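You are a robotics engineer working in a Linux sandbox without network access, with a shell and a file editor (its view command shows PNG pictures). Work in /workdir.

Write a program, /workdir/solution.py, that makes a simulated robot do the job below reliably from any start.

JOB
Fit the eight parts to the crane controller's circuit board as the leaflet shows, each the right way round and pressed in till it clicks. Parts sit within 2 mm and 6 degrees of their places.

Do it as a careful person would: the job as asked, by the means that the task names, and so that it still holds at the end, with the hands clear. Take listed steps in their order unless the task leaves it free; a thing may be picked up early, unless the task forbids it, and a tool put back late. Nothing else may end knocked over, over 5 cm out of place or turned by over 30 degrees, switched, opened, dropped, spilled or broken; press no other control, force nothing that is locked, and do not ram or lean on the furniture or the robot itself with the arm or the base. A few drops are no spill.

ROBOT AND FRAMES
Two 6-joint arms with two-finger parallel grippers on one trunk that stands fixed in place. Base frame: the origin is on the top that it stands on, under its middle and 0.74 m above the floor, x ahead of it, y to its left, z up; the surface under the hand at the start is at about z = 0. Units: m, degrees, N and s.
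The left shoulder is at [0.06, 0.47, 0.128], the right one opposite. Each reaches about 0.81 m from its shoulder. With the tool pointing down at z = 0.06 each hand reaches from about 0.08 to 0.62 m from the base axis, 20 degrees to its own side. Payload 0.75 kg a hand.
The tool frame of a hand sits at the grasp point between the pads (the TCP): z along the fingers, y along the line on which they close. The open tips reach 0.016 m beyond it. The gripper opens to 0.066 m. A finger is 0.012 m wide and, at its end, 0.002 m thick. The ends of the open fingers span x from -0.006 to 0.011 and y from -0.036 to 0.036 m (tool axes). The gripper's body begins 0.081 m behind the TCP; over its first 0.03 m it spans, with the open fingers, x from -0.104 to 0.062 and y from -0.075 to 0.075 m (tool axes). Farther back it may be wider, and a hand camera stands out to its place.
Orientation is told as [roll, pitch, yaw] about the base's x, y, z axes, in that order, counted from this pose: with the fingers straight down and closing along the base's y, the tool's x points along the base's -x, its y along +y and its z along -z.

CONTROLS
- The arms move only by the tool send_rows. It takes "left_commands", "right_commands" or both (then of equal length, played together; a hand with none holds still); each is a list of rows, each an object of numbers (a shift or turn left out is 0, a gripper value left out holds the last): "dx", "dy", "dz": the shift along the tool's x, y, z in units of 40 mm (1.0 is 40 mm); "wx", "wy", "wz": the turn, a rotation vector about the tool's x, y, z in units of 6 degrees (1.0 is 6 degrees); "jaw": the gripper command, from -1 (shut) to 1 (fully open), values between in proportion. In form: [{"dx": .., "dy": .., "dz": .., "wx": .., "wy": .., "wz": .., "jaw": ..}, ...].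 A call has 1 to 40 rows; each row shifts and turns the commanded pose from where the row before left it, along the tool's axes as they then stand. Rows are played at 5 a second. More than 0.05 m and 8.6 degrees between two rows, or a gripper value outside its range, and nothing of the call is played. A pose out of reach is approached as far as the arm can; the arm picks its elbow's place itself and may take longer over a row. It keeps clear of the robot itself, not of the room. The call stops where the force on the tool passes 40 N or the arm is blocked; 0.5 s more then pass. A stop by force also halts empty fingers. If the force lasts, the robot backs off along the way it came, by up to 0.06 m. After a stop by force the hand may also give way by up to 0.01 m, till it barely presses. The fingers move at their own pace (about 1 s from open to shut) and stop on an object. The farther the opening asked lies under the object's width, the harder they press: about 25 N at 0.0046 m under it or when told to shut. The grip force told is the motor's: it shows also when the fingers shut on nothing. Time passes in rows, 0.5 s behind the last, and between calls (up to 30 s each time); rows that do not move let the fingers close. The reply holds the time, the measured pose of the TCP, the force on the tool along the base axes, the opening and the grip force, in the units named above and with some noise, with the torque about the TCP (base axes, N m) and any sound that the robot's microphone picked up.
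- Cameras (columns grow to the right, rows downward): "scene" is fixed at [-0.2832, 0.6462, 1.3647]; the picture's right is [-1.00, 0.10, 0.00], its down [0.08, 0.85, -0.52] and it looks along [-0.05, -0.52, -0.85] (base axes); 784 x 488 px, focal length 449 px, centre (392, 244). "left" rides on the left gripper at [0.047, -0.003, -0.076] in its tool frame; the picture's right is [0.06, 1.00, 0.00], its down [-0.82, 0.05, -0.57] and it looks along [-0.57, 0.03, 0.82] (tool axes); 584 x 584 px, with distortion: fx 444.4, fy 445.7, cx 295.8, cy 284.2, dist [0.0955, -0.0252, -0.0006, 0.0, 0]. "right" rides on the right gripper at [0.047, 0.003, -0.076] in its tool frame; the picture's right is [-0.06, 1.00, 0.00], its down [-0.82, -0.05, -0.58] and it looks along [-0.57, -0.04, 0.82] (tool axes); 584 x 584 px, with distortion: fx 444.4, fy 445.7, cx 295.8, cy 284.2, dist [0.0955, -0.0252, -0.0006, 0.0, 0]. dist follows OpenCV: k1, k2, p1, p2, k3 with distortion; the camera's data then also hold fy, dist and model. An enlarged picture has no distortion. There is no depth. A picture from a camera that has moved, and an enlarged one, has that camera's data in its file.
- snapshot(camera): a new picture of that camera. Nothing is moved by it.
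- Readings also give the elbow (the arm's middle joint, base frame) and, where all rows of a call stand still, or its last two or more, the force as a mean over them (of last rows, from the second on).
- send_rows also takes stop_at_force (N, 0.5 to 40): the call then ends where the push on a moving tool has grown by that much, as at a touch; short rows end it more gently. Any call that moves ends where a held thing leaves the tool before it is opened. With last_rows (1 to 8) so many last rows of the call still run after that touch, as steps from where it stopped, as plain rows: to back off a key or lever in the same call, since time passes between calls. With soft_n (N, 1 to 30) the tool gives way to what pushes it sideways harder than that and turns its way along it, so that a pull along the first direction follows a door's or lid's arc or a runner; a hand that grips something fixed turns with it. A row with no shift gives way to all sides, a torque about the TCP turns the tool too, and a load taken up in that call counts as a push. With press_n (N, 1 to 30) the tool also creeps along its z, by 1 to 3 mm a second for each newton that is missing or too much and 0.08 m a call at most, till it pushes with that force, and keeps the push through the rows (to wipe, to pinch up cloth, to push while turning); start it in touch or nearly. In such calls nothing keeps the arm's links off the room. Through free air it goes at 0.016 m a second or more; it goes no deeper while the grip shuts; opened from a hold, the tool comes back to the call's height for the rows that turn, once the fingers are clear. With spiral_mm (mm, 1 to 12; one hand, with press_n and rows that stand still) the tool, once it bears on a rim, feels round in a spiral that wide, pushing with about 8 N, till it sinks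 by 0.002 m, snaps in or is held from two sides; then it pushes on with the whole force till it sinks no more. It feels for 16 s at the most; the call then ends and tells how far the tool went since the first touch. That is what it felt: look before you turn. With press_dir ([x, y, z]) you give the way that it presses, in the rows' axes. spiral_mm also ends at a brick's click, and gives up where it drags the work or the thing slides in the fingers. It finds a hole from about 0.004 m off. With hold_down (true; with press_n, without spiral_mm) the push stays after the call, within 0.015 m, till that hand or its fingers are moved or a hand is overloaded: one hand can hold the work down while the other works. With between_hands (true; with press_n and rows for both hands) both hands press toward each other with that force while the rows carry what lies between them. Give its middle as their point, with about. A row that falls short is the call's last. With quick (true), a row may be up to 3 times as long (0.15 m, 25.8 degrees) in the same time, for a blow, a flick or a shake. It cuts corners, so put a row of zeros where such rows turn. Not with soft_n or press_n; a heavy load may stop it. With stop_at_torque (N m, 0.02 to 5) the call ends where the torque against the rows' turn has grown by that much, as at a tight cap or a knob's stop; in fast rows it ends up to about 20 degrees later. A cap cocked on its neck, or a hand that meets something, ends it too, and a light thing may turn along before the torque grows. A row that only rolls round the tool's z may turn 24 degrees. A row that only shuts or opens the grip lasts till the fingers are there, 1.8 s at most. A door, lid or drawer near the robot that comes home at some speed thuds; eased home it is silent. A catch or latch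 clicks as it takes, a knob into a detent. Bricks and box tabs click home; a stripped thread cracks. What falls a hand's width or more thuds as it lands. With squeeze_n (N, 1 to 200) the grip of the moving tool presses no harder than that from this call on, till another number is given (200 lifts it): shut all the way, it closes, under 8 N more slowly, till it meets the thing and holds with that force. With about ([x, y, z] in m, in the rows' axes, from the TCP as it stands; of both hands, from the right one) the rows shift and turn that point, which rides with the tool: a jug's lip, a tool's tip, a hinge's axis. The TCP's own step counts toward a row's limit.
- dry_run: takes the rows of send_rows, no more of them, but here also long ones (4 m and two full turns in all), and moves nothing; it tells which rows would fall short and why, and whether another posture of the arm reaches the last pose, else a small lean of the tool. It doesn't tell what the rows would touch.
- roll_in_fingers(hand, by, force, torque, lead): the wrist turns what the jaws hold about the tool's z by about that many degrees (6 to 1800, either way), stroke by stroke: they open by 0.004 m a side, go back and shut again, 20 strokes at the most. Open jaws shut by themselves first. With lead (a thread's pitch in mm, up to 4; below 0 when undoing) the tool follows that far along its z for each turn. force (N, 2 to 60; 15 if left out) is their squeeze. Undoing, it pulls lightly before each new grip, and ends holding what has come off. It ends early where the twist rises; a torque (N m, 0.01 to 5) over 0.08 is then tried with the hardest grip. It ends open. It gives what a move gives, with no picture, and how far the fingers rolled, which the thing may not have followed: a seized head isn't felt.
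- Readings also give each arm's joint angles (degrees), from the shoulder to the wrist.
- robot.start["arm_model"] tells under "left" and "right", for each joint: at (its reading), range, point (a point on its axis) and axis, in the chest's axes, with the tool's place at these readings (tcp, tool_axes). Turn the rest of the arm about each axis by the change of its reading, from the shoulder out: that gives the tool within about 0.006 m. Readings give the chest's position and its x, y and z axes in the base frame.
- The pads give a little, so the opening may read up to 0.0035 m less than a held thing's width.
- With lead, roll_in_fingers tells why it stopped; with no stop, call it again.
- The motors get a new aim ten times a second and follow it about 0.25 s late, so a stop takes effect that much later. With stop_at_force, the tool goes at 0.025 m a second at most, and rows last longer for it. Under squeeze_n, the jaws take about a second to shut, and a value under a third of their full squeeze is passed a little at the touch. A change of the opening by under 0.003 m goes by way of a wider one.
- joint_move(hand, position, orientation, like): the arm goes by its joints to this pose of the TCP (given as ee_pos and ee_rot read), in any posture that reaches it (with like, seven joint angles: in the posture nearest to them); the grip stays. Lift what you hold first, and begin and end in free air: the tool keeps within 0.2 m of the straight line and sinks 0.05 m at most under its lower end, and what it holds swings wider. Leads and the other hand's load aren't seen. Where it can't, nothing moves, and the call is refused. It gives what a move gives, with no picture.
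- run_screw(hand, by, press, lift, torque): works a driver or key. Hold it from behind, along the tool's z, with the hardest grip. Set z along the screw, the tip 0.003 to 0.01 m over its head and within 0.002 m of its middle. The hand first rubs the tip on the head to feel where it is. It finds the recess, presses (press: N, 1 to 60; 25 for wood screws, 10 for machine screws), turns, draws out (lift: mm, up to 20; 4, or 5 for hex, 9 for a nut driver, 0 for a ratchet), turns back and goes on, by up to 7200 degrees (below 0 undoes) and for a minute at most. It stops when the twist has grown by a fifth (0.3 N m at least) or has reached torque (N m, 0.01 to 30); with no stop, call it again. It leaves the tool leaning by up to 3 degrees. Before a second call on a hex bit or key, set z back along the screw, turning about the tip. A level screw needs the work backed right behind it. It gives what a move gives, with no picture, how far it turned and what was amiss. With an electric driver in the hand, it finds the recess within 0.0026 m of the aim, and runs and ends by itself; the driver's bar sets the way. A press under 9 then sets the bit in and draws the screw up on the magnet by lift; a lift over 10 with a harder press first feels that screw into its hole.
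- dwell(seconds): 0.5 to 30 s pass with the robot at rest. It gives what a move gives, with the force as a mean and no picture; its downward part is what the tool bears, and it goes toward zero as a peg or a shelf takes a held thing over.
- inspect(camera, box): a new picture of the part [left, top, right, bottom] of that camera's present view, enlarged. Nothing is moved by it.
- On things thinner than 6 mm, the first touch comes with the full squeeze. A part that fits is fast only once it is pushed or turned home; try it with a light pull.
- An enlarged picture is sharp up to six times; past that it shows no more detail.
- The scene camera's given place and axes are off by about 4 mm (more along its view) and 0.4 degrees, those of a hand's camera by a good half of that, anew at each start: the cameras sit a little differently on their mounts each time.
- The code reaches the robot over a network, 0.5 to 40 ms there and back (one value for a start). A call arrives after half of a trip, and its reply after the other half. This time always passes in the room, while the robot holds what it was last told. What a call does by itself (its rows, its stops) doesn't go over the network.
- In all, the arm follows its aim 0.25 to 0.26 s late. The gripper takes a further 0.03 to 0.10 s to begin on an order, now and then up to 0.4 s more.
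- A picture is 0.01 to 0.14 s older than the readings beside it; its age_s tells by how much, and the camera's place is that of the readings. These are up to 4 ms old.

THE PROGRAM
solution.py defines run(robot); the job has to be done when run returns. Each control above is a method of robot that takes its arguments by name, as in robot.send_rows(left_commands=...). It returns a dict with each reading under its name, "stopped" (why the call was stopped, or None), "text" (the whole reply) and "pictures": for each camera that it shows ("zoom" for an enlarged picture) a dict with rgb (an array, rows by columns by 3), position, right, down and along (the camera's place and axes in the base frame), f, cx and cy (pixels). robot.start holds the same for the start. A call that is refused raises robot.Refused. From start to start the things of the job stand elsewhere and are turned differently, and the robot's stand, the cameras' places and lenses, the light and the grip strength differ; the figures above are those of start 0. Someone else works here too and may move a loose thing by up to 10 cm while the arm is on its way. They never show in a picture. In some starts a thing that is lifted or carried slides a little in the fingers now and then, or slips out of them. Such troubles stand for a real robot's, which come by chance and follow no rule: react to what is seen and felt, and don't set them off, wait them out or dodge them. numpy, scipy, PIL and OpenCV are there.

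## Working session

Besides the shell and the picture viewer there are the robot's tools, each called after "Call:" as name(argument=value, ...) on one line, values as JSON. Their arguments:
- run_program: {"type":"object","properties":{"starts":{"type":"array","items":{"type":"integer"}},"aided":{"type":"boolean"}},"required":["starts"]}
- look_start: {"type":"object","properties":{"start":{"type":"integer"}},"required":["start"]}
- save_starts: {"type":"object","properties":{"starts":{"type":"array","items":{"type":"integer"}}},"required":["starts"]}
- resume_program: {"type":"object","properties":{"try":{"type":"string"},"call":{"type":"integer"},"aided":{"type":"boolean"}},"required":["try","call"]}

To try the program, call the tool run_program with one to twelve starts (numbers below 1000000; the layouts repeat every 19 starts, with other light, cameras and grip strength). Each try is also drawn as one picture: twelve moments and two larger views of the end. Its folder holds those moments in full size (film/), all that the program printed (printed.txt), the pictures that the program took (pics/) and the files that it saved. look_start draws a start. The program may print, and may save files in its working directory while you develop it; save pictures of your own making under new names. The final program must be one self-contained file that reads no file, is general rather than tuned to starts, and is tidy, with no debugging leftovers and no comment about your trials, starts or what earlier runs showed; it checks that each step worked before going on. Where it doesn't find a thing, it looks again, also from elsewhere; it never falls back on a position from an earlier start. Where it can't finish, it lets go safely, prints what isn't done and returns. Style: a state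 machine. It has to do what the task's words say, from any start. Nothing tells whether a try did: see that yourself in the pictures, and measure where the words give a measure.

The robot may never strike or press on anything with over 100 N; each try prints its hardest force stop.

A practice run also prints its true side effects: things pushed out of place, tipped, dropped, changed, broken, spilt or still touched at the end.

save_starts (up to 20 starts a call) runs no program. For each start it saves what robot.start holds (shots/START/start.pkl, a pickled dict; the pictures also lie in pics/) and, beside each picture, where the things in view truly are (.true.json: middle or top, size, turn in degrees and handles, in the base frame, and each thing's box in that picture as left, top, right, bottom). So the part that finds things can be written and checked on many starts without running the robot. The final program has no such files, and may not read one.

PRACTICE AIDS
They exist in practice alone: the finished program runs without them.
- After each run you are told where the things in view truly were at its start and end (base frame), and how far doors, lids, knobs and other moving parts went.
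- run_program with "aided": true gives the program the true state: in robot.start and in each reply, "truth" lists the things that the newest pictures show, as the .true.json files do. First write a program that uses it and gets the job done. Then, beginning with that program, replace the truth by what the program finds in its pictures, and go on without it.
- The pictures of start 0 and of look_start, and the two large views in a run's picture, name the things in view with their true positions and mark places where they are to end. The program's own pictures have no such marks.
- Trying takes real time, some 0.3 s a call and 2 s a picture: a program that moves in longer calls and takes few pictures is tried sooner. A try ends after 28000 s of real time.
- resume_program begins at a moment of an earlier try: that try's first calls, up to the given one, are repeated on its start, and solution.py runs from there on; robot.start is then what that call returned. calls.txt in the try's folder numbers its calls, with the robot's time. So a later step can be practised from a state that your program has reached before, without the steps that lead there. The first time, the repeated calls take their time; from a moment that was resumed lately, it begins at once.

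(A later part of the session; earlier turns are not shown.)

```bash
cd /workdir; cat src/h_job.py
```

```text
# ---------------------------------------------------------------- the job

PATIENCE = 12


class Job:
    """The state machine. Each state is a method that returns the next one.

    thing: what is being examined or handled. held: its pose in the tool frame while it is gripped.
    venture: the tool pose that is being tried, to be shunned if that goes wrong.
    last_seen: a place round which a lost part is to be looked for.
    """

    def __init__(self, robot):
        self.robot, self.room = robot, Room()
        self.arms = [Arm(robot, side) for side in ("right", "left")]
        self.active, self.parked = self.arms[0], set()
        self.candidates, self.blanks, self.last_seen = [], [], None
        self.scans = self.searches = self.reviews = 0
        self.setbacks = self.turns = self.misses = self.presses = 0
        self.slot = self.thing = self.plan = self.held = self.seat = self.venture = None
        self.aim, self.board_lost = np.zeros(3), False

    # -- getting about

    def move(self, arm, goal, pace=40.0):
        """Goes to these joint angles by a clear way, and back to the last corner if it is held up."""
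        load = None if self.held is None else carry(self.held, self.slot.kind.hull)
        path = [arm.q] + route(self.room, arm, goal, self.room.blocks(), load)
        try:
            arm.follow(path[1:], pace, rest=1)
        except Trouble:
            if "left the tool" not in str(arm.reply["stopped"]):
                detours = [norm(a - arm.q) + norm(b - arm.q) - norm(b - a) for a, b in zip(path, path[1:])]
                arm.follow([path[np.argmin(detours)]], 20.0)
            raise

    def park(self, arm):
        if arm not in self.parked:
            self.move(arm, arm.solve(pose(DOWN, [200, np.copysign(400, arm.pivots[0, 1]), 250]))[0])
            self.parked.add(arm)

    def travel(self, arm, goal, pace=40.0):
        for other in self.arms:
            if other is not arm:
                self.park(other)
        self.active = arm
        self.parked.discard(arm)
        self.move(arm, goal, pace)

    def go_look(self, arms, point, bearing, leans, distances, keep_from=()):
        """Brings the first of these arms that can do it to look at a point, and returns that arm."""
        for arm in arms * 2:
            q = viewpoint(self.room, arm, point, bearing, leans, distances, keep_from)
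            if q is not None:
                arm.asked = OPEN
                try:
                    self.travel(arm, q)
                    return arm
                except Trouble as trouble:
                    print("Setback:", trouble)
                    DEBUG.say("TROUBLE", trouble)  #DBG
                    self.room.failures.append(arm.forward(q))
        return None

    def arms_for(self, point):
        return sorted(self.arms, key=lambda arm: norm(point - arm.pivots[1]) - 120 * (arm is self.active))

    # -- looking

    def sight_board(self, arm, picture, search):
        """Finds the board in a picture and calibrates the arms by it. Tells if it was found."""
        room = self.room
        starts = ([] if room.board is None else [room.board]) + (board_guesses(picture) if search else [])
        fit = max((Fit(room.board_shape, [picture], start).by_edges(9, 6, 4, 2, 1) for start in starts),
                  key=lambda tried: tried.support)
        DEBUG.note("board", pose=fit.pose, quality=fit.quality, count=fit.count)  #DBG
        DEBUG.say("sight_board", fit.quality, fit.count)  #DBG
        if fit.quality < 0.32 or fit.count < 500:
            return False
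        arm.note_sighting(picture, fit)
        if room.board is None:
            room.board = pose(spin(heading(fit.pose[:3, 0]) * Z), [*fit.pose[:2, 3], BOARD_HEIGHT])
        room.board = calibrate(self.arms, room.board)
        room.refresh()
        return True

    def scan(self, points, turns):
        """Wide pictures of these places, each by the nearer arm, turned so far from straight out."""
        pictures = []
        for point, turn in itertools.product(points, turns):
            arms = sorted(self.arms, key=lambda arm: norm(point - arm.pivots[1]))
            arm = self.go_look(arms, point, heading(point - arms[0].pivots[1]) + turn, (-10, 0, -20), (330, 300))
            if arm:
                pictures.append(arm.snapshot())
                DEBUG.note("survey", scan=self.scans)  #DBG
        self.scans += 1
        return pictures

    def take_candidates(self, pictures, near=None):
        found = [new for new in find_things(pictures, self.room)
                 if all(norm(new.point - thing.point) > thing.kind.radius + 6 for thing in self.room.things)]
        for new in found:
            new.merit *= 0.3 ** sum(norm(new.point - blank) < 25 for blank in self.blanks)
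            if near is not None:
                new.merit *= 1 + 3 * np.exp(-(norm((new.point - near)[:2]) / 70) ** 2)
        found += [old for old in self.candidates if all(
            norm(old.point - new.point) > 25 or new.merit < old.merit / 4 for new in found)]
        self.candidates = sorted(found, key=lambda thing: -thing.merit)
        DEBUG.say("candidates", *["%s %s %.2f" % (t.kind.colour, t.point.round()[:2], t.merit) for t in self.candidates[:11]])  #DBG

    def wanted(self, kinds, examined=False):
        """How many parts of these kinds are neither fitted nor known (nor examined)."""
        return (sum(slot.kind in kinds and not slot.filled for slot in self.room.slots)
                - sum(thing.kind in kinds and (thing.pose is not None or not examined)
                      for thing in self.room.things))

    def close_up(self, arm, point, radius):
        """An enlarged picture of a place, less the fitted parts that stand before it."""
        picture = arm.close_up(point, radius)
        eye = picture.camera[:3, 3]
        return picture.without([hull for hull in self.room.fitted() if (hull.mean(0) - point) @ (eye - point) > 0])

    def study(self, thing):
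        """What a thing is and how it lies, seen from two sides or more. None if it is no part."""
        kinds = [kind for kind in look_alikes(thing.kind) if self.wanted([kind], True) > 0]
        arms, point, pictures, bearings, best = self.arms_for(thing.point), thing.point, [], [], None
        while kinds and len(pictures) < 4:
            if best is None:
                arm = self.go_look(arms, point, None, (15, 5, 25, -10), (170, 200, 150), bearings)
            else:
                side = heading(best.pose[:3, 1]) + 180 * (len(pictures) % 2)
                arm = self.go_look(arms, point, side, (25, 15, 5), (140, 170))
            if arm is None:
                break
            arms = [arm]
            pictures.append(self.close_up(arm, point, thing.kind.radius + 28))
            bearings.append(heading(pictures[-1].camera[:3, 2]))
            if len(pictures) > 1:
                seen = [recognise(kind, pictures[-3:], point, self.room) for kind in kinds]
                likeliest = max(seen, key=lambda sighting: sighting.merit)
                DEBUG.sighted(seen, likeliest, thing, self, pictures, kinds)  #DBG
                if likeliest.merit < 85 or likeliest.quality < 0.45:
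                    break
                best, kinds, point = likeliest, [likeliest.kind], carry(likeliest.pose, likeliest.kind.centre)
                if best.lead > (25 if len(pictures) == 2 else 12):
                    break
        return best

    def sight_held(self, picture):
        """Finds the part between the fingers."""
        arm, kind = self.plan.arm, self.slot.kind
        if not -4.5 < arm.width - self.plan.width < 2:
            raise Trouble(f"the {kind.name} is not gripped as meant")
        seen = relocate(kind, picture, arm.tool @ self.held, (2, 8, 2, 3, 0.7, 3), arm.tool[:3, :3])
        DEBUG.note("part", kind=kind.name, pose=seen.pose, quality=seen.quality, expected=arm.tool @ self.held, what="held")  #DBG
        DEBUG.say("held", seen.quality, seen.merit, step_between(self.held, inv(arm.tool) @ seen.pose))  #DBG
        if seen.quality < 0.3:
            raise Trouble(f"the {kind.name} is not to be seen in the hand")
        self.held = inv(arm.tool) @ seen.pose

    def sight_seat(self, picture, seat):
        """Where a picture of the board shows this seat to be."""
        room, fits = self.room, []
        for move in np.vstack([np.zeros(3), np.eye(3), -np.eye(3)]):
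            fit = Fit(room.board_shape, [picture], room.board, (0.3, 0.3, 0.6, 3, 3, 3))
            fit.pose = shift(2.5 * move) @ room.board
            fits.append(fit.by_edges(4, 2.5, 1.5, 0.8, 0.5))
            if fit.quality > 0.4:
                break
        fit = max(fits, key=lambda tried: tried.quality)
        DEBUG.note("hover", pose=fit.pose, quality=fit.quality, count=fit.count, filled=[s.filled for s in room.slots])  #DBG
        DEBUG.say("board", fit.quality, fit.count, step_between(seat, fit.pose @ inv(room.board) @ seat))  #DBG
        self.board_lost = fit.quality < 0.26
        if self.board_lost:
            raise Trouble("the board is not to be seen")
        return fit.pose @ inv(room.board) @ seat

    def measure(self):
        """Finds, in one picture, the part in the hand and its seat."""
        arm = self.plan.arm
        picture = arm.snapshot()
        self.sight_held(picture)
        self.seat = self.sight_seat(picture.without([carry(arm.tool @ self.held, self.slot.kind.hull)]),
                                    self.plan.goal)

    def off_seat(self):
        """The turn and shift by which the part in the hand is off its seat."""
        return step_between(self.seat, self.plan.arm.tool @ self.held)

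    def sight_fitted(self, kind, picture, seat, quality=0.3):
        """The turn and shift by which a part is off this seat. None if it is not in that slot."""
        seen = max((relocate(kind, picture, seat, (tilt, tilt, 2, 1, 1, 2)) for tilt in (1, 5)),
                   key=lambda sighting: sighting.quality)
        off = step_between(seat, seen.pose)
        DEBUG.note("part", kind=kind.name, pose=seen.pose, quality=seen.quality, expected=seat, what="check")  #DBG
        DEBUG.say("checked", kind.name[:5], seen.quality, off, self.slot and self.slot.clicked, DEBUG.true_near("", seat[:3, 3]))  #DBG
        return off if seen.quality > quality and norm(off[3:5]) < 2.5 else None

    def unlatched(self):
        """How many of the parts that count as fitted are, by what was heard, not latched."""
        return sum(slot.filled for slot in self.room.slots) - sum(arm.clicks for arm in self.arms)

    def bear_down(self, arm, over, clicks, most):
        """Presses harder step by step till after a click."""
        further = 0
        for force in range(7, most + 1, 4):
            further += arm.clicks > clicks
            arm.push(over, force)
            DEBUG.say("push", force, step_between(over, arm.tool, TIP), arm.force, arm.reply.get("heard"))  #DBG
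            if further and force > 20 or arm.force[2] > 30:
                break
        arm.relax()
        self.slot.clicked |= arm.clicks > clicks

    # -- states

    def start(self):
        for arm in self.arms:
            picture = Picture(self.robot.start["pictures"][arm.side], np.eye(4))
            arm.plain_mount = finger_mount(picture, arm.plain_mount, arm.width)
        return self.find_board

    def find_board(self):
        for y, bearing in ((-60, 40), (100, 60), (-220, 20), (-60, 120), (100, 120)):
            arm = self.go_look(self.arms[:1], np.array([240.0, y, 25]), bearing, (0,), (330, 300))
            if arm and self.sight_board(arm, arm.snapshot(), True):
                return self.calibrate_arms
        return self.finish

    def regain_board(self):
        """Looks if the board is still in its place. If not, all is found anew."""
        room, self.board_lost = self.room, False
        middle = room.board[:3, 3]
        arm = self.go_look(self.arms_for(middle), middle, None, (0, -10), (270, 300))
        if arm:
            fit = Fit(room.board_shape, [arm.snapshot()], room.board).by_edges(6, 4, 2, 1)
            if fit.quality > 0.32 and norm(step_between(room.board, fit.pose)[2:5]) < 3.5:
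                return self.take_stock
        room.board, room.things, self.candidates, self.last_seen, self.scans = None, [], [], None, 0
        for arm in self.arms:
            arm.sightings = []
        return self.find_board

    def calibrate_arms(self):
        for arm in self.arms:
            out, pictures = heading(self.room.board[:3, 3] - arm.pivots[1]), []
            for turn, lean, distance in ((0, -15, 300), (70, 10, 270), (140, -10, 220), (0, 15, 200),
                                         (-70, 0, 240), (-140, -10, 220)):
                if self.go_look([arm], self.room.board[:3, 3], out + turn, (lean, 0), (distance, 270)):
                    pictures.append(arm.snapshot())
                    self.sight_board(arm, pictures[-1], len(arm.sightings) < 3)
            arm.gains = arm.gains * white_balance(pictures)
            DEBUG.say(arm.side, len(arm.sightings), arm.errors, arm.gains, self.room.board[:3, 3])  #DBG
        return self.survey

    def survey(self):
        room = self.room
        places = [(-90, -130), (-90, 130), (-270, 130), (-270, -130), (90, -130), (90, 130), (270, 130), (270, -130)]
        pictures = self.scan(carry(room.board, np.c_[places, np.zeros(8)]), [(0, 70, -70, 140)[self.scans % 4]])
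        if room.leaflet is None:
            room.leaflet, room.cloths = find_leaflet(pictures, room.board), find_cloths(pictures, room)
            room.refresh()
        self.take_candidates(pictures)
        return self.take_stock

    def search(self):
        """Looks round the place where a part was last seen, and failing that over the whole table."""
        if self.last_seen is None:
            self.searches += 1
            return self.survey if self.searches < 6 else self.finish
        point, self.last_seen = self.last_seen, None
        self.take_candidates(self.scan([point], (-80, 0, 80)), point)
        return self.take_stock

    def take_stock(self):
        """Goes on to examine a thing, to search for one, or to fit the next part."""
        room = self.room
        if self.board_lost:
            return self.regain_board
        self.slot = next((slot for slot in room.slots if not slot.filled), None)
        if self.slot is None:
            return self.review if self.reviews < 2 else self.finish
        if self.last_seen is not None:
            return self.search
        for thing in list(self.candidates):
            if self.wanted(look_alikes(thing.kind)) > 0 and thing.merit > 0.05 / (1 + self.searches):
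                room.things.append(thing)
                self.candidates.remove(thing)
        unknown = [thing for thing in room.things if thing.pose is None]
        if unknown:
            self.thing = min(unknown, key=lambda thing: norm(thing.point - self.active.pivots[1]))
            return self.examine
        at_hand = any(thing.kind is self.slot.kind for thing in room.things)
        return self.choose if at_hand and (self.wanted(KINDS) <= 0 or self.scans > 2) else self.search

    def examine(self):
        thing, seen = self.thing, self.study(self.thing)
        if seen:
            thing.kind = seen.kind
            leeway = 1 if self.room.over_board(seen.pose[:3, 3]) > 0 else 6
            thing.settle(shift(-np.clip(self.room.hovering(seen.kind, seen.pose), -leeway, leeway) * Z) @ seen.pose)
            plan, thing.put_by = thing.put_by, None
            if plan and moves_to_stand(thing.pose[2, :3]) > moves_to_stand(plan.resting[2, :3]):
                self.room.vain.append(plan.goal[2, :3])
        else:
            self.room.things.remove(thing)
            self.blanks.append(thing.point)
            self.last_seen = thing.point if thing.merit > 0.4 else None
        return self.take_stock

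    def choose(self):
        """Plans the next move. The sockets are keyed, so a part that has sunk into its own stays there."""
        things = [thing for thing in self.room.things if thing.kind is self.slot.kind]
        seat = self.room.board @ self.slot.seat
        self.turns += 1
        if self.turns > 2 * PATIENCE:
            return self.finish
        for thing in things:
            off = norm(thing.pose[:3, 3] - seat[:3, 3])
            if off < 4.5 and angle(thing.pose[:3, 2], Z) < 15 or off < 15 and self.slot.clicked:
                self.room.things.remove(thing)
                return self.revisit
        self.slot.clicked = False
        self.thing = min(things, key=lambda thing: (self.room.over_board(thing.point) < 0, angle(thing.pose[:3, 2], Z)))
        self.plan = choose_plan(self.room, self.arms, self.thing, self.slot, self.turns - 1)
        if self.plan is None:
            raise Trouble(f"there is no way to take the {self.slot.kind.name}")
        DEBUG.planned(self)  #DBG
        DEBUG.checkpoint(self)  #DBG
        return self.approach

    def approach(self):
        """Brings the hand up to the part and sees exactly where it lies."""
        plan, arm, thing, kind = self.plan, self.plan.arm, self.thing, self.thing.kind
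        arm.asked, self.venture = plan.opening, plan.start @ plan.grasp
        self.travel(arm, arm.reach(plan.start @ plan.grasp @ shift(-BACK * Z)))
        seen = relocate(kind, self.close_up(arm, thing.point, kind.radius + 22), plan.start, (1.5, 1.5, 4, 5, 5, 5))
        moved = step_between(plan.start, seen.pose, kind.centre)
        DEBUG.note("part", kind=kind.name, pose=seen.pose, quality=seen.quality, expected=plan.start, what="pick")  #DBG
        DEBUG.say("relocated", seen.quality, seen.merit, moved)  #DBG
        if seen.quality < 0.4 or norm(moved) > 14:
            raise Trouble(f"the {kind.name} is not where it was")
        plan.start = seen.pose
        return self.pick if plan.drag is None else self.drag

    def drag(self):
        plan, arm, thing = self.plan, self.plan.arm, self.thing
        top = plan.start @ plan.grasp
        self.slot.drags += 1
        arm.dip(shift(-2 * Z) @ top, (BACK + 2) * Z, 1.0, False)
        for move in np.linspace(0 * plan.drag, plan.drag, int(norm(plan.drag) / 4) + 2):
            arm.push(shift(move) @ top, 6)
            off = step_between(shift(move) @ top, arm.tool, TIP)[3:]
            DEBUG.say("drag", move, off, arm.force)  #DBG
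            if norm(off[:2]) > 9 or off[2] < -6:
                break
        arm.relax()
        thing.pose, thing.point, self.venture = None, thing.point + (arm.tool - top)[:3, 3] * [1, 1, 0], None
        arm.slide(BACK * Z)
        return self.take_stock

    def pick(self):
        plan, arm, thing, kind = self.plan, self.plan.arm, self.thing, self.thing.kind
        goal = plan.start @ plan.grasp
        for tolerance in (1.3, 1.8, 2.4):
            miss = arm.dip(goal, -BACK * goal[:3, 2], 0.8)[3:] @ goal[:3, :3]
            DEBUG.say("reach", miss, arm.force)  #DBG
            if norm(miss * [1, 0.5, 0.8]) < tolerance or norm(miss) > 12:
                break
        if norm(miss) > 6:
            raise Trouble(f"the fingers don't get round the {kind.name}")
        arm.grip(0)
        DEBUG.say("gripped", arm.width, plan.width)  #DBG
        held = inv(arm.tool) @ plan.start
        self.held = shift(-carry(held, carry(plan.grasp, TIP))[1] * Y) @ held
        self.room.things.remove(thing)
        arm.slide(35 * Z)
        self.sight_held(arm.close_up(carry(arm.tool @ self.held, kind.centre), kind.radius + 14))
        self.venture = None
        return self.line_up if plan.fits else self.put_down

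    def put_down(self):
        plan, arm, kind = self.plan, self.plan.arm, self.slot.kind
        self.venture = plan.goal @ inv(self.held)
        self.travel(arm, arm.reach(shift(30 * Z) @ self.venture), 25.0)
        miss = arm.dip(shift(-4 * Z) @ self.venture, 34 * Z, 3.0, False)
        DEBUG.say("down", miss, arm.force)  #DBG
        if miss[5] < 2.5:
            arm.push(arm.tool, 7)
        arm.relax()
        self.held, self.venture, self.thing = None, None, Thing(kind, carry(plan.resting, kind.centre))
        self.thing.put_by = plan
        self.room.things.append(self.thing)
        arm.grip(min(plan.width + 12, OPEN))
        arm.slide(BACK * unit(0.3 * Z - arm.tool[:3, 2]))
        return self.take_stock

    def line_up(self):
        """Brings the part over its slot and sees exactly how it hangs there."""
        plan, arm = self.plan, self.plan.arm
        hover = shift((self.slot.mouth + 10) * Z) @ plan.goal @ inv(self.held)
        self.travel(arm, arm.reach(shift(30 * Z) @ hover), 25.0)
        arm.dip(hover, 30 * Z, 1.5)
        self.measure()
        self.aim, self.misses = np.zeros(3), 0
        return self.insert

    def insert(self):
        """Lowers the part into its slot and presses it home. Tries again if it lands beside it."""
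        arm, slot, clicks = self.plan.arm, self.slot, self.plan.arm.clicks
        tool = self.plan.goal @ inv(self.held)
        if (self.misses > 5 or angle(tool[:3, 2], -Z) > 16 or arm.solve(tool, arm.q)[1] < 3
                or self.room.clearance(tool, arm.width, self.room.fixed) < -3):
            raise Trouble(f"the {slot.kind.name} doesn't go in as it is held")
        arm.dip(shift(self.aim + (slot.mouth - 5) * Z) @ self.seat @ inv(self.held), 30 * Z, 0.35, False)
        off = self.off_seat()
        DEBUG.say("dipped", off, arm.force, arm.reply.get("heard"))  #DBG
        if norm(off[3:5]) < 1.6 or slot.takes(off):
            self.bear_down(arm, self.seat @ inv(self.held), clicks, 27)
            if not slot.clicked:
                self.measure()
                DEBUG.say("pressed", self.off_seat())  #DBG
            if slot.clicked or slot.takes(self.off_seat()):
                return self.let_go
            self.misses += 1
        self.misses += 1
        self.aim[:2] -= 0.6 * np.clip(off[3:5], -2, 2)
        arm.slide((slot.mouth + 8) * Z)
        self.measure()
        return self.insert

    def let_go(self):
        arm, self.held, self.presses = self.plan.arm, None, 0
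        self.last_seen = self.seat[:3, 3]
        arm.grip(self.plan.width + 9)
        arm.slide(36 * Z)
        return self.check

    def revisit(self):
        """Brings a hand over a part that stands in its slot. Pulling it out would lift the board."""
        seat = self.room.board @ self.slot.seat
        arm, self.presses, self.last_seen = self.arms_for(seat[:3, 3])[0], 0, seat[:3, 3]
        yaws = spin(np.outer(np.arange(0, 360, 90), Z))
        tools = seat @ pose(yaws @ DOWN, (self.slot.kind.top + 30) * Z - yaws @ DOWN @ TIP)
        q, margin = arm.solve(tools)
        view = self.room.over_board(tools[:, :3, 3] + 55 * tools[:, :3, 0])
        cramped = self.room.clearance(shift(-33 * Z) @ tools, 0, self.room.fixed) < 0
        merit = np.minimum(margin, 20) + np.clip(view, -20, 20) / 4 - 50 * cramped - 12 * self.room.shunning(tools)
        self.travel(arm, q[merit.argmax()])
        return self.check

    def check(self):
        """Sees that the part sits in its slot."""
        arm, slot, seat = self.active, self.slot, self.room.board @ self.slot.seat
        arm.grip(OPEN)
        picture = arm.snapshot()
        self.seat = self.sight_seat(picture.without([carry(seat, slot.kind.hull)], 4), seat)
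        off = self.sight_fitted(slot.kind, picture, self.seat)
        if off is not None and slot.seats(off) and (slot.clicked and self.unlatched() < 0 or self.presses > 1):
            return self.tick_off
        if off is None or self.presses > 3:
            self.venture = arm.tool
            raise Trouble(f"the {slot.kind.name} is not seen to sit in its slot")
        return self.press

    def press(self):
        """Presses on a part that stands in its slot, with the shut fingertips."""
        arm, kind, clicks = self.active, self.slot.kind, self.active.clicks
        self.presses += 1
        rot = align(arm.tool[:3, 2], -Z) @ arm.tool[:3, :3]
        arm.grip(0)
        goal = pose(rot, carry(self.seat, (kind.top - 3) * Z) - rot @ TIP)
        if norm(arm.dip(goal, 30 * Z, 0.5, False)[3:5]) < 2.5:
            self.bear_down(arm, goal, clicks, 35)
        arm.slide(26 * Z)
        return self.check

    def tick_off(self):
        """Counts the part as fitted. While a latch is missing, it goes back to press the others."""
        room, self.last_seen = self.room, None
        self.slot.filled, self.slot.pressed = True, self.presses > 1
        room.failures, room.vain = [], []
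        self.searches = self.setbacks = self.turns = 0
        unsure = [slot for slot in room.slots if slot.filled and not slot.pressed and self.unlatched() > 0]
        if unsure:
            self.slot = min(unsure, key=lambda slot: norm(slot.seat - self.slot.seat))
            self.slot.filled = False
        room.refresh()
        return self.revisit if unsure else self.take_stock

    def review(self):
        """Looks over the finished board, and opens again each step whose part doesn't show there."""
        room, doubtful = self.room, self.room.slots
        middle, self.reviews = room.board[:3, 3], self.reviews + 1
        for bearing in (0, 90, -90):
            arm = doubtful and self.go_look(self.arms_for(middle), middle, bearing, (-15, -5, 5), (200, 230))
            if arm:
                picture = arm.close_up(middle, 100)
                board = self.sight_seat(picture, room.board)
                offs = [self.sight_fitted(slot.kind, picture, board @ slot.seat, 0.48) for slot in doubtful]
                doubtful = [slot for slot, off in zip(doubtful, offs) if off is None or not slot.seats(off)]
        for slot in doubtful:
            slot.filled = False
            room.things.append(Thing(slot.kind, carry(room.board @ slot.seat, slot.kind.centre)))
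        room.refresh()
        return self.take_stock if doubtful else self.finish

    def recover(self):
        """After a setback: puts down what is in the hand, backs off, and forgets how the part lay."""
        arm, room = self.active, self.room
        if self.venture is not None:
            room.failures.append(self.venture)
            self.venture = None
        if self.held is not None and arm.width > 5 and self.setbacks < PATIENCE + 3:
            arm.slide(20 * Z)
            plan = Plan(arm, arm.tool @ self.held, inv(self.held), arm.width + 1, arm.width + 12, 0)
            self.plan = Planner(room, [arm], None, self.slot, 2.0).laying(plan)
            if self.plan:
                return self.put_down
            arm.slide(-room.distance(carry(plan.start, self.slot.kind.hull), room.blocks(), 90).min() * Z)
        if self.held is not None:
            self.held, self.last_seen = None, arm.tool[:3, 3] * [1, 1, 0] + 20 * Z
            arm.grip(max(arm.width + 10, 30))
        elif self.thing in room.things:
            self.thing.pose = None
        if arm.tool[2, 3] < 90:
            arm.slide(40 * unit(Z - arm.tool[:3, 2]))
        if self.setbacks > PATIENCE:
            return self.finish
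        if room.board is None or any(not arm.sightings for arm in self.arms):
            return self.find_board
        return self.take_stock if self.scans else self.survey

    def finish(self):
        for arm in sorted(self.arms, key=lambda arm: arm is not self.active):
            arm.asked = OPEN
            self.park(arm)
        return None


def run(robot):
    job = Job(robot)
    state = job.start
    job, state = DEBUG.resume(job, state)  #DBG
    while state and job.setbacks < PATIENCE + 6:
        DEBUG.say("--", state.__name__)  #DBG
        try:
            state = state()
        except Exception as trouble:
            print("Setback:", trouble)
            DEBUG.trouble(trouble, Trouble)  #DBG
            job.setbacks, state = job.setbacks + 1, job.recover
    undone = [slot.kind.name for slot in job.room.slots if not slot.filled]
    print("Not fitted: " + ", ".join(undone) if undone else "All eight parts are fitted.")
```

```bash
cd /workdir; cat src/f_room.py; cat src/e_parts.py
```

```text
# ---------------------------------------------------------------- what is in the way

WOOD = box(0, 12, 500, 250, -BOARD_HEIGHT, WOOD_HEIGHT - BOARD_HEIGHT, "wood")[0]
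CLEATS = ([box(a * 76, b * 68, 28, 13, -11, -5.5, "wood")[0] for a in (-1, 1) for b in (-1, 1)]
          + [box(a * 105, 0, 13, 28, -11, -5.5, "wood")[0] for a in (-1, 1)])
WALL = box(0, 490, 3000, 200, -BOARD_HEIGHT, 1000, "wall")[0]
# The leaflet's frame lies under the middle of its foot, x the way it leans.
LEAFLET_LEAN = np.array([189.5, 0, 265])
LEAFLET = np.array([corner + y * Y for y in (-210, 210)
                    for corner in (-4 * X, 194 * X, LEAFLET_LEAN - 4 * X, LEAFLET_LEAN + 4 * X)])
STANDS = [cylinder(0, 0, 112, 0, 450, "robot")[0]] + [
    cylinder(60, y, diameter, 0, height, "robot")[0]
    for y in (-470, 470) for diameter, height in ((210, 22), (130, 180))]


def lattice(low, high, pitch):
    """Points on the faces of a box."""
    axes = [np.linspace(a, b, int((b - a) / pitch) + 2) for a, b in zip(low, high)]
    points = np.array(list(itertools.product(*axes)))
    return points[((points == low) | (points == high)).any(1)]


GRIPPER_BODY = np.vstack([
    lattice((-30, -75, -100), (30, 75, -70), 25), lattice((30, -24, -95), (62, 24, -70), 20),
    lattice((-112, -25, -140), (-30, 25, -97), 28), lattice((-35, -35, -235), (35, 35, -100), 45)])


def shut_gripper():
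    """Points on the shut gripper, the way each moves as it opens, and how much room each wants."""
    points, sides = [], []
    for z, side in itertools.product((16, 13, 10, 6, 2, -3, -8, -14, -22, -30, -38, -52), (-1, 1)):
        left, right, inner, outer = (np.interp(-z, -FINGER[:, 0], FINGER[:, k]) for k in range(1, 5))
        points += [(x, side * y, z) for y in (inner, outer) for x in (left, (left + right) / 2, right)]
        sides += [side] * 6
    points = np.vstack([points, GRIPPER_BODY])
    return (points, np.outer(sides + [0] * len(GRIPPER_BODY), Y / 2),
            np.interp(-points[:, 2], [-16, 30, 70, 200], [1.0, 3.0, 5.0, 12.0]))


SHUT, OPENING, ROOM_WANTED = shut_gripper()


def gripper_points(width):
    return SHUT + np.multiply.outer(width, OPENING)


class Block:
    """A convex obstacle."""

    def __init__(self, corners):
        self.corners, self.planes = corners, planes_of(corners)
        self.low, self.high = corners.min(0), corners.max(0)

    def distance(self, points):
        return (points @ self.planes[:, :3].T + self.planes[:, 3]).max(-1)


class Thing:
    """A loose part, or a patch of colour that may be one.

    pose: None till it is examined. put_by: the plan by which it has just been put down, if any.
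    """

    def __init__(self, kind, point, merit=1.0):
        self.kind, self.point, self.merit = kind, point, merit
        self.pose = self.put_by = None

    def settle(self, m):
        self.pose, self.point = m, carry(m, self.kind.centre)

    def block(self):
        if self.pose is not None:
            return Block(carry(self.pose, self.kind.hull))
        return Block(cylinder(*self.point[:2], 1.8 * self.kind.radius, 0, self.point[2] + 16, "")[0])


class Room:
    """All that is known of the table.

    failures: tool poses at which something went wrong with the part that is being fitted.
    vain: directions in that part which were upward when it was put down and fell the wrong way.
    """

    def __init__(self):
        self.board, self.leaflet, self.cloths = None, None, []
        self.slots, self.things, self.failures, self.vain = leaflet_steps(), [], [], []
        self.refresh()

    def refresh(self):
        """Rebuilds the models after the board, the leaflet, a cloth or a slot has changed."""
        fitted = [(carry(slot.seat, corners), material) for slot in self.slots if slot.filled
                  for corners, material in slot.kind.solids]
        self.board_shape = Shape(BOARD_SOLIDS + fitted, 2.5)
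        self.fixed = [Block(corners) for corners in STANDS + self.cloths]
        if self.board is not None:
            self.fixed.append(Block(carry(self.leaflet, LEAFLET) if self.leaflet is not None else
                                    carry(behind(self.board, 165), LEAFLET * [1, 1.5, 1])))
            kit = [WALL, WOOD, box(0, 0, 196, 124, -11, -8, "")[0], box(0, 0, 180, 110, -9, 0, "")[0]]
            kit += [np.vstack([corners for corners, _ in solids]) for solids in SOCKETS]
            self.fixed += [Block(carry(self.board, corners)) for corners in kit + CLEATS]
            self.fixed += [Block(corners) for corners in self.fitted()]

    def fitted(self):
        return [carry(self.board @ slot.seat, slot.kind.hull) for slot in self.slots if slot.filled]

    def blocks(self, without=None):
        return self.fixed + [thing.block() for thing in self.things if thing is not without]

    def distance(self, points, blocks, limit=30.0):
        """How far the points are from the table and the blocks, up to a limit."""
        flat = points.reshape(-1, 3)
        out = np.minimum(flat[:, 2], limit)
        low, high = flat.min(0, initial=1e9), flat.max(0, initial=-1e9)
        for block in blocks:
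            if (low < block.high + limit).all() and (high > block.low - limit).all():
                near = np.flatnonzero(((flat > block.low - limit) & (flat < block.high + limit)).all(1))
                out[near] = np.minimum(out[near], block.distance(flat[near]))
        return out.reshape(points.shape[:-1])

    def clearance(self, tools, width, blocks, load=None):
        """The room to spare round the gripper, and round a load's corners, at these poses."""
        points, wanted = gripper_points(width), ROOM_WANTED
        if load is not None:
            points, wanted = np.vstack([points, load]), np.r_[wanted, np.ones(len(load))]
        return (self.distance(carry_each(tools, points), blocks) - wanted).min(-1)

    def shunning(self, tools):
        """How many times something went wrong at about each of these tool poses."""
        count = np.zeros(len(tools))
        for failed in self.failures:
            offs = inv(failed) @ tools
            count += np.hypot(norm(offs[:, :3, 3], axis=1), norm(spin_of(offs[:, :3, :3]), axis=1)) < 30
        return count

    def over_wood(self, points):
        """How far inside the wood's edge the points lie, seen from above."""
        local = carry(inv(self.board), points)
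        return np.minimum(250 - np.abs(local[..., 0]), 125 - np.abs(local[..., 1] - 12))

    def over_board(self, points):
        local = carry(inv(self.board), points)
        return np.minimum(90 - np.abs(local[..., 0]), 55 - np.abs(local[..., 1]))

    def ground(self, points):
        return np.where(self.over_board(points) > 0, BOARD_HEIGHT,
                        np.where(self.over_wood(points) > 0, WOOD_HEIGHT, 0.0))

    def hovering(self, kind, m):
        """How far above the ground a part in this pose would be."""
        points = carry(m, kind.hull)
        under = [self.ground(points + np.r_[move, 0]) for move in ring(4) * 4]
        gaps = (points[:, 2] - np.array([self.ground(points)] + under)).min(1)
        return gaps[np.abs(gaps).argmin()]

    def taken(self, kind, m):
        """Whether a part in this pose would be one that has been fitted already."""
        return any(norm(carry(self.board @ slot.seat, kind.centre) - carry(m, kind.centre)) < 17
                   for slot in self.slots if slot.filled and slot.kind is kind)

    def in_sight(self, eyes, point, blocks):
        """By how much the lines from these eyes to a point pass everything, up to 10 mm."""
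        spots = point + unit(eyes - point)[..., None, :] * np.arange(22, 150, 8)[:, None]
        step = 0 if self.board is None else np.maximum(self.ground(spots[..., 2, :]) - self.ground(point), 0)
        return self.distance(spots, blocks, 10.0).min(-1) - 0.4 * step


def behind(board, distance):
    """The pose of a leaflet that stands this far behind the board's middle."""
    return pose(board[:3, :3] @ spin(90 * Z), carry(board, distance * Y) * [1, 1, 0])


def find_leaflet(pictures, board):
    """The leaflet's pose, from its bright foot and sides. None if the pictures don't show it."""
    lean = unit(LEAFLET_LEAN)
    foot = [(y * Y, lean) for y in np.linspace(-200, 200, 41)]
    sides = [(s * 210 * Y + k * lean, -s * Y) for s in (-1, 1) for k in np.linspace(8, 120, 12)]
    edge, inward = (np.array(column) for column in zip(*foot + sides))
    probes = np.array([edge + 3 * inward, edge - 3 * inward])
    greys = [p.blurred(1.0).mean(2) * p.free * (to_hsv(p.blurred(1.0))[..., 1] < 0.24) for p in pictures]

    def merits(poses):
        spots = carry_each(poses, probes[:, None])
        total = np.zeros(len(poses))
        for picture, grey in zip(pictures, greys):
            inside, outside = (sample(grey, picture.pixel(s).round(), cv2.BORDER_CONSTANT) for s in spots)
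            step = np.clip((inside - outside) / (inside + 10), -0.15, 0.15)
            total += (step * (outside > 25) * (inside > 100)).sum(1)
        return total

    best = behind(board, 195)
    for xs, ys, yaws in ((np.arange(-54, 55, 3), np.arange(-120, 121, 20), np.arange(-9, 10, 1.5)),
                         (np.arange(-4, 5, 1), np.arange(-24, 25, 3), np.arange(-1.5, 2, 0.5))):
        grid = np.array(list(itertools.product(xs, ys, [0], yaws)))
        poses = best @ pose(spin(np.outer(grid[:, 3], Z)), grid[:, :3])
        merit = merits(poses)
        best = poses[merit.argmax()]
    return best if merit.max() > 3 else None


def find_cloths(pictures, room):
    """Heaps standing on the parts of the table that look like cloth from wherever they are seen."""
    pitch = 6.0
    grid = np.dstack(np.meshgrid(np.arange(0, 640, pitch), np.arange(-700, 700, pitch)))
    points = np.dstack([grid, np.full(grid.shape[:2], 12.0)])
    cloth, bare = np.zeros(grid.shape[:2]), np.zeros(grid.shape[:2])
    for picture in pictures:
        uv = picture.pixel(points)
        teal = sample(picture.unlike("cloth"), uv) < 0.5
        teal = cv2.morphologyEx(teal.astype(np.uint8), cv2.MORPH_CLOSE, np.ones((5, 5))) > 0
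        cloth, bare = cloth + (teal & picture.shows(uv)), bare + (~teal & picture.shows(uv))
    mask = ((cloth > 0) & (bare == 0) & (room.over_board(points) < -30)).astype(np.uint8)
    count, labels = cv2.connectedComponents(cv2.morphologyEx(mask, cv2.MORPH_OPEN, np.ones((3, 3))))
    heaps = []
    for label in range(1, count):
        foot = grid[labels == label]
        if len(foot) > 60:
            inward = foot.mean(0) - foot
            top = foot + unit(inward) * np.minimum(45, 0.8 * norm(inward, axis=1))[:, None]
            corners = np.vstack([np.c_[xy, np.full(len(xy), z)] for xy, z in ((foot, 0), (foot, 25), (top, 135))])
            heaps.append(corners[ConvexHull(corners).vertices])
    return heaps


def blobs(share, sigma):
    """How much a map looks like a spot of this size at each place. Lines count for nothing."""
    slopes = np.gradient(cv2.GaussianBlur(share, (0, 0), sigma))
    (a, b), (_, c) = (np.gradient(slope) for slope in slopes)
    return np.maximum(-(a + c) - np.hypot(a - c, 2 * b), 0) * sigma ** 2 * 1.5


def find_things(pictures, room):
    """What may be loose parts: spots of their colours that all views agree on.

    The plug is as green as the board, so on the board it may be anywhere.
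    """
    pitch = 2.5
    grid = np.dstack(np.meshgrid(np.arange(-90, 580, pitch), np.arange(-500, 440, pitch), [0.0]))
    grid[..., 2] = room.ground(grid) + 11
    known = [corners for corners, _ in room.board_shape.solids[2:]] + CLEATS
    stands = STANDS + [np.vstack([cylinder(x, y, 238, 0, 22, "")[0] for x in (-60, 60)]) for y in (-470, 470)]
    known = [carry(room.board, corners) for corners in known] + stands
    tints = [kind.colour for kind in KINDS] + ["board", "cloth"]
    shares, views = np.zeros((len(tints),) + grid.shape[:2]), np.zeros(grid.shape[:2])
    for picture in pictures:
        picture, uv = picture.without(known, 1.5), picture.pixel(grid)
        costs = np.array([picture.unlike(tint) for tint in tints])
        weight = picture.shows(uv) * np.minimum(300 / norm(grid - picture.camera[:3, 3], axis=-1), 1) ** 4
        views += weight
        for share, mask in zip(shares, (costs < 0.5) & (costs == costs.min(0))):
            share += weight * sample(cv2.GaussianBlur(mask.astype(np.float32), (0, 0), 1.5), uv)
    shares /= views + 0.25
    allowed = np.min([Block(corners).distance(grid) for corners in stands], 0) > 2
    allowed &= Block(carry(room.board, WALL)).distance(grid) > 60
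    if room.leaflet is not None:
        local = carry(inv(room.leaflet), grid)
        allowed &= (local[..., 0] < 6) | (np.abs(local[..., 1]) > 212)
    merits = np.array([blobs(share * allowed, 0.55 * kind.radius / pitch) for kind, share in zip(KINDS, shares)])
    merits[KINDS.index(PLUG)] *= room.over_board(grid) < -10
    merits[KINDS.index(DISPLAY)] /= 1 + 25 * cv2.GaussianBlur(shares[-1], (0, 0), 15 / pitch)
    DEBUG.maps = shares, merits, grid, views  #DBG
    things = [Thing(PLUG, carry(room.board, np.array([x, y, 12])), 0.02)
              for x in np.linspace(-80, 80, 6) for y in np.linspace(-45, 45, 4)]
    for dark in (False, True):
        among = merits * np.array([(kind is DISPLAY) == dark for kind in KINDS])[:, None, None]
        while among.max() > 0.008:
            k, row, column = np.unravel_index(among.argmax(), among.shape)
            things.append(Thing(KINDS[k], grid[row, column], among.max()))
            near = norm(grid - grid[row, column], axis=-1) < KINDS[k].radius + 10
            among[:, near] = 0
            merits[:, near] *= 0.1 if things[-1].merit > 0.02 else 0.7
    return things


# ---------------------------------------------------------------- telling how a part lies

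def traits(colours, signs, areas, seen=1.0):
    """Maps of half the size by which a picture and a drawing are compared.

    They hold the direction of the edges in `colours`, the way each of `signs` rises, and `areas`.
    """
    def slopes(image):
        return [cv2.Sobel(image.astype(np.float32), -1, *order, scale=1 / 8) for order in ((1, 0), (0, 1))]

    x, y = slopes(colours)
    xx, xy, yy = (x * x).sum(2), (x * y).sum(2), (y * y).sum(2)
    maps = [m / (xx + yy + 0.002) for m in (xx - yy, 2 * xy)]
    for sign, area in zip(signs, areas):
        x, y = slopes(sign)
        maps += [m / np.sqrt(x * x + y * y + 0.06) for m in (x, y)] + [0.3 * area]
    return np.array([cv2.GaussianBlur((m * seen).astype(np.float32), (0, 0), 1.4)[::2, ::2] for m in maps])


def drawn_traits(kind, eye, rays):
    _, solid, normal = kind.cast(eye, rays.reshape(-1, 3))
    material = kind.material[solid].reshape(rays.shape[:2])
    masks = [material == m for m in kind.marked]
    colours = np.dstack([0.1 * normal.reshape(rays.shape), 0.1 * (material == "ground")] + masks)
    return traits(colours, masks, masks)


def seen_traits(kind, picture, uv):
    blurred = picture.blurred(max(0.75, 0.4 * norm(uv[0, 1] - uv[0, 0])))
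    unlike = [sample(picture.unlike(m), uv) for m in kind.marked]
    return traits(np.sqrt(sample(blurred, uv) / 40), [-u for u in unlike],
                  [np.maximum(1 - u, -1.5) for u in unlike], picture.shows(uv))


def square(count, pitch, depth):
    steps = (np.arange(count) - count / 2) * pitch
    return np.dstack(np.meshgrid(steps, steps) + (np.full((count, count), depth),))


class Drawings:
    """Drawings of a part, ready to be slid over a picture's traits of twice their size."""

    def __init__(self, maps):
        self.cells, self.size = maps.shape[-1], (2 * maps.shape[-1],) * 2
        self.spectra = np.empty((2 * self.cells, self.cells + 1) + maps.shape[:2], np.complex64)
        for k, drawing in enumerate(maps):
            self.spectra[:, :, k] = np.conj(rfft2(drawing.astype(np.float32), self.size)).transpose(1, 2, 0)
        self.weights = 0.4 * np.square(maps).sum((1, 2, 3), np.float32)[:, None, None]

    def merits(self, maps):
        """For each drawing, its merit at each shift; the middle one is no shift."""
        product = (self.spectra @ rfft2(maps).transpose(1, 2, 0)[..., None])[..., 0].transpose(2, 0, 1)
        return irfft2(product, self.size)[:, :self.cells + 1, :self.cells + 1] - self.weights


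class Outlines:
    """How a kind of part looks from all round, and the ways it can lie."""

    FAR, CELLS, SIGHTS = 160.0, 32, 360

    def __init__(self, kind):
        k = np.arange(self.SIGHTS) + 0.5
        z, around = 1 - 2 * k / self.SIGHTS, k * np.pi * (3 - 5 ** 0.5)
        self.sights = np.c_[np.sqrt(1 - z * z) * np.cos(around), np.sqrt(1 - z * z) * np.sin(around), z]
        self.rots = np.array([align(sight, Z) for sight in self.sights])
        self.cell = 2.2 * kind.radius / self.CELLS
        rays = square(2 * self.CELLS, self.cell / 2, self.FAR)
        self.maps = np.array([drawn_traits(kind, kind.centre - sight * self.FAR, rays @ rot)
                              for sight, rot in zip(self.sights, self.rots)], np.float16)
        self.rests = []
        for down in kind.faces[:, :3]:
            rot = align(down, -Z)
            rocked = spin(np.c_[ring(8), np.zeros(8)] * 3) @ rot
            heights = -((kind.hull - kind.weight) @ np.r_[rocked[:, 2], rot[2:]].T).min(0)
            if heights[:-1].min() > heights[-1] and all(
                    kind.apart(align(other[2], Z), align(-down, Z)) > 5 for other in self.rests):
                self.rests.append(rot)


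def outlines_of(kind):
    kind.outlines = kind.outlines or Outlines(kind)
    return kind.outlines


class Matches:
    """How well each outline of a part, at each roll, suits one picture near a point, and where."""

    def __init__(self, kind, drawings, picture, point):
        self.outlines = outlines = outlines_of(kind)
        self.eye, cells = picture.camera[:3, 3], outlines.CELLS
        far = norm(point - self.eye)
        self.frame = align(picture.camera[:3, 2], point - self.eye) @ picture.camera[:3, :3]
        self.frames = self.frame @ spin(np.outer(np.arange(0, 360, 10), Z))
        grid = square(4 * cells, outlines.cell / 2, far)
        moves = square(cells + 2, outlines.cell, far)[1:, 1:].reshape(-1, 3)
        merits, rays = [], []
        for frame in self.frames:
            found = drawings.merits(seen_traits(kind, picture, picture.pixel(self.eye + grid @ frame.T)))
            found = found.reshape(len(found), -1)
            merits.append(found.max(1))
            rays.append(unit(moves[found.argmax(1)] @ frame.T))
        self.merits, self.rays = np.array(merits), np.array(rays)

    def rotations(self):
        return (self.frames[:, None] @ self.outlines.rots).reshape(-1, 3, 3)

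    def at(self, rots):
        """The merits of these rotations of the part, and the rays to where its centre would be."""
        local = self.frame.T @ rots
        sight = (local[:, 2] @ self.outlines.sights.T).argmax(1)
        roll = local @ np.swapaxes(self.outlines.rots[sight], 1, 2)
        roll = np.degrees(np.arctan2(roll[:, 1, 0] - roll[:, 0, 1], roll[:, 0, 0] + roll[:, 1, 1]))
        roll = np.round(roll / 10).astype(int) % len(self.frames)
        return self.merits[roll, sight], self.rays[roll, sight]


def guesses(kind, matches, rots, near, count):
    """The poses, well apart, among these rotations that all the pictures favour."""
    merits, rays = zip(*(m.at(rots) for m in matches))
    across = np.eye(3) - np.array(rays)[..., None] * np.array(rays)[..., None, :]
    eyes = np.array([m.eye for m in matches])[:, None, :, None]
    centres = np.linalg.solve(across.sum(0) + 0.01 * np.eye(3), (across @ eyes).sum(0) + 0.01 * near[:, None])
    misses = norm((across @ (centres - eyes))[..., 0], axis=-1)
    merits = (np.array(merits) - 0.3 * np.max(merits) * (1 - np.exp(-(misses / 5) ** 2))).sum(0)
    found = []
    for k in np.argsort(-merits)[:1500]:
        if len(found) < count and all(kind.apart(rots[k], other[:3, :3]) > 24 for other in found):
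            found.append(pose(rots[k], centres[k, :, 0] - rots[k] @ kind.centre))
    return found


def likeness(kind, picture, m):
    """How well a pose explains a picture: edges found and looked for (mm), and area of wrong colour."""
    centre = carry(m, kind.centre)
    scale, pitch = picture.scale(centre), kind.radius / 26
    uv = square(56, pitch, 0)[..., :2] * scale + picture.pixel(centre)
    hit = kind.cast(carry(inv(m), picture.camera[:3, 3]), picture.rays(uv.reshape(-1, 2)) @ m[:3, :3])[1]
    material = np.where(picture.shows(uv), kind.material[hit].reshape(uv.shape[:2]), "ground")
    unlike = np.concatenate([sample(picture.unlike(name), uv)[material == name] for name in kind.materials])
    edges = Edges(kind, picture, m, 0.25 * scale)
    if not len(edges.points):
        return np.zeros(6)
    off, weight = steepest(picture, edges.uv, edges.across, max(2, 0.6 * scale), max(0.75, 0.12 * scale), edges.sides)
    found = weight * np.exp(-(off / max(0.8, 0.3 * scale)) ** 2)
    sure = (edges.sides[0] != edges.sides[1]) & np.isin(edges.sides, kind.marked).any(0)
    return np.array([found[sure].sum(), sure.sum(), found[~sure].sum(), (~sure).sum(),
                     np.minimum(unlike, 3).sum() * pitch ** 2, len(unlike) * pitch ** 2])


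# What each of the measures of likeness counts toward a pose's merit.
WEIGHTS = np.array([2.0, -0.5, 2.0, -0.3, -0.1, 0.1])


class Sighting:
    """The likeliest pose of a part, with its lead over the next and the share of its edges found."""

    def __init__(self, kind, m, merit, lead, quality):
        self.kind, self.pose, self.merit, self.lead, self.quality = kind, m, merit, lead, quality


def recognise(kind, pictures, point, room):
    """Tells how the part lies that these pictures show near a point."""
    drawings = Drawings(outlines_of(kind).maps)
    matches = [Matches(kind, drawings, picture, point) for picture in pictures]
    lying = (spin(np.outer(np.arange(0, 360, 5), Z))[None]
             @ np.array(outlines_of(kind).rests)[:, None]).reshape(-1, 3, 3)
    tried = []

    def attempt(start, tilt):
        fit = Fit(kind, pictures, start, (tilt, tilt, 30, 8, 8, 8)).by_edges(3, 2, 1.2, 0.6)
        signs = np.mean([likeness(kind, picture, fit.seen_in(k)) for k, picture in enumerate(pictures)], 0)
        adrift = 8 * max(abs(room.hovering(kind, fit.pose)) - 5, 0) + 500 * room.taken(kind, fit.pose)
        tried.append((signs @ WEIGHTS - adrift - 4 * (tilt > 1), fit.pose, signs[0] / max(signs[1], 30), tilt))
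        DEBUG.on or DEBUG.tried.append((tried[-1], signs, adrift, start, fit))  #DBG

    for rots, count, tilt in ((lying, 5, 0.5), (matches[-1].rotations(), 6, 30)):
        for start in guesses(kind, matches, rots, point, count):
            attempt(start, tilt)
    _, m, _, tilt = max(tried, key=lambda t: t[0])
    for _ in range(2 if kind.twins == 1 else 0):
        attempt(m @ pose(spin(180 * Z)), tilt)
        m = tried[-1][1]
    merit, m, quality, _ = max(tried, key=lambda t: t[0])
    rival = max([t[0] for t in tried if kind.apart(t[1][:3, :3], m[:3, :3]) > 25], default=0)
    return Sighting(kind, m, merit, merit - rival, quality)


def relocate(kind, picture, expected, spread, axes=np.eye(3)):
    """Finds a part that lies about as expected, give or take `spread` about these axes."""
    eye, centre, cells = picture.camera[:3, 3], carry(expected, kind.centre), 44
    far, cell = norm(centre - eye), 2.2 * kind.radius / cells
    frame = align(picture.camera[:3, 2], centre - eye) @ picture.camera[:3, :3]
    turns = [np.zeros(3)] + [way * axes[:, k] for k in range(3)
                             for turn in np.arange(8, 2 * spread[k], 8) for way in (-turn, turn)]
    poses = [nudge(expected, np.r_[turn, 0, 0, 0], kind.centre) for turn in turns]
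    rays = square(2 * cells, cell / 2, far) @ frame.T
    drawings = Drawings(np.array([drawn_traits(kind, carry(inv(m), eye), rays @ m[:3, :3]) for m in poses]))
    window = picture.pixel(eye + square(4 * cells, cell / 2, far) @ frame.T)
    merits = drawings.merits(seen_traits(kind, picture, window))
    doubt = axes @ np.diag(np.square(spread[3:], dtype=float)) @ axes.T
    weights = inv(frame[:, :2].T @ doubt @ frame[:, :2] + np.eye(2))
    moves = square(cells + 2, cell, 0)[1:, 1:, :2]
    merits -= 0.02 * np.ptp(merits) * ((moves @ weights) * moves).sum(-1)
    tried = []
    for m, merit in zip(poses, merits):
        peaks = merit == cv2.dilate(merit, np.ones((5, 5)))
        tried += [(value, shift(doubt @ frame[:, :2] @ weights @ move) @ m)
                  for value, move in zip(merit[peaks], moves[peaks])]
    found = []
    for start in [expected] + [m for _, m in sorted(tried, key=lambda t: -t[0])[:3]]:
        fit = Fit(kind, [picture], expected, spread, axes)
        fit.pose = start
        fit.by_edges(2.2, 1.5, 1.0, 0.6, 0.5)
        signs, off = likeness(kind, picture, fit.pose), step_between(expected, fit.pose, kind.centre)
        merit = signs @ WEIGHTS - 2 * off @ fit.prior @ off
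        found.append(Sighting(kind, fit.pose, merit, 0, signs[0] / max(signs[1], 30)))
    return max(found, key=lambda sighting: sighting.merit)
```

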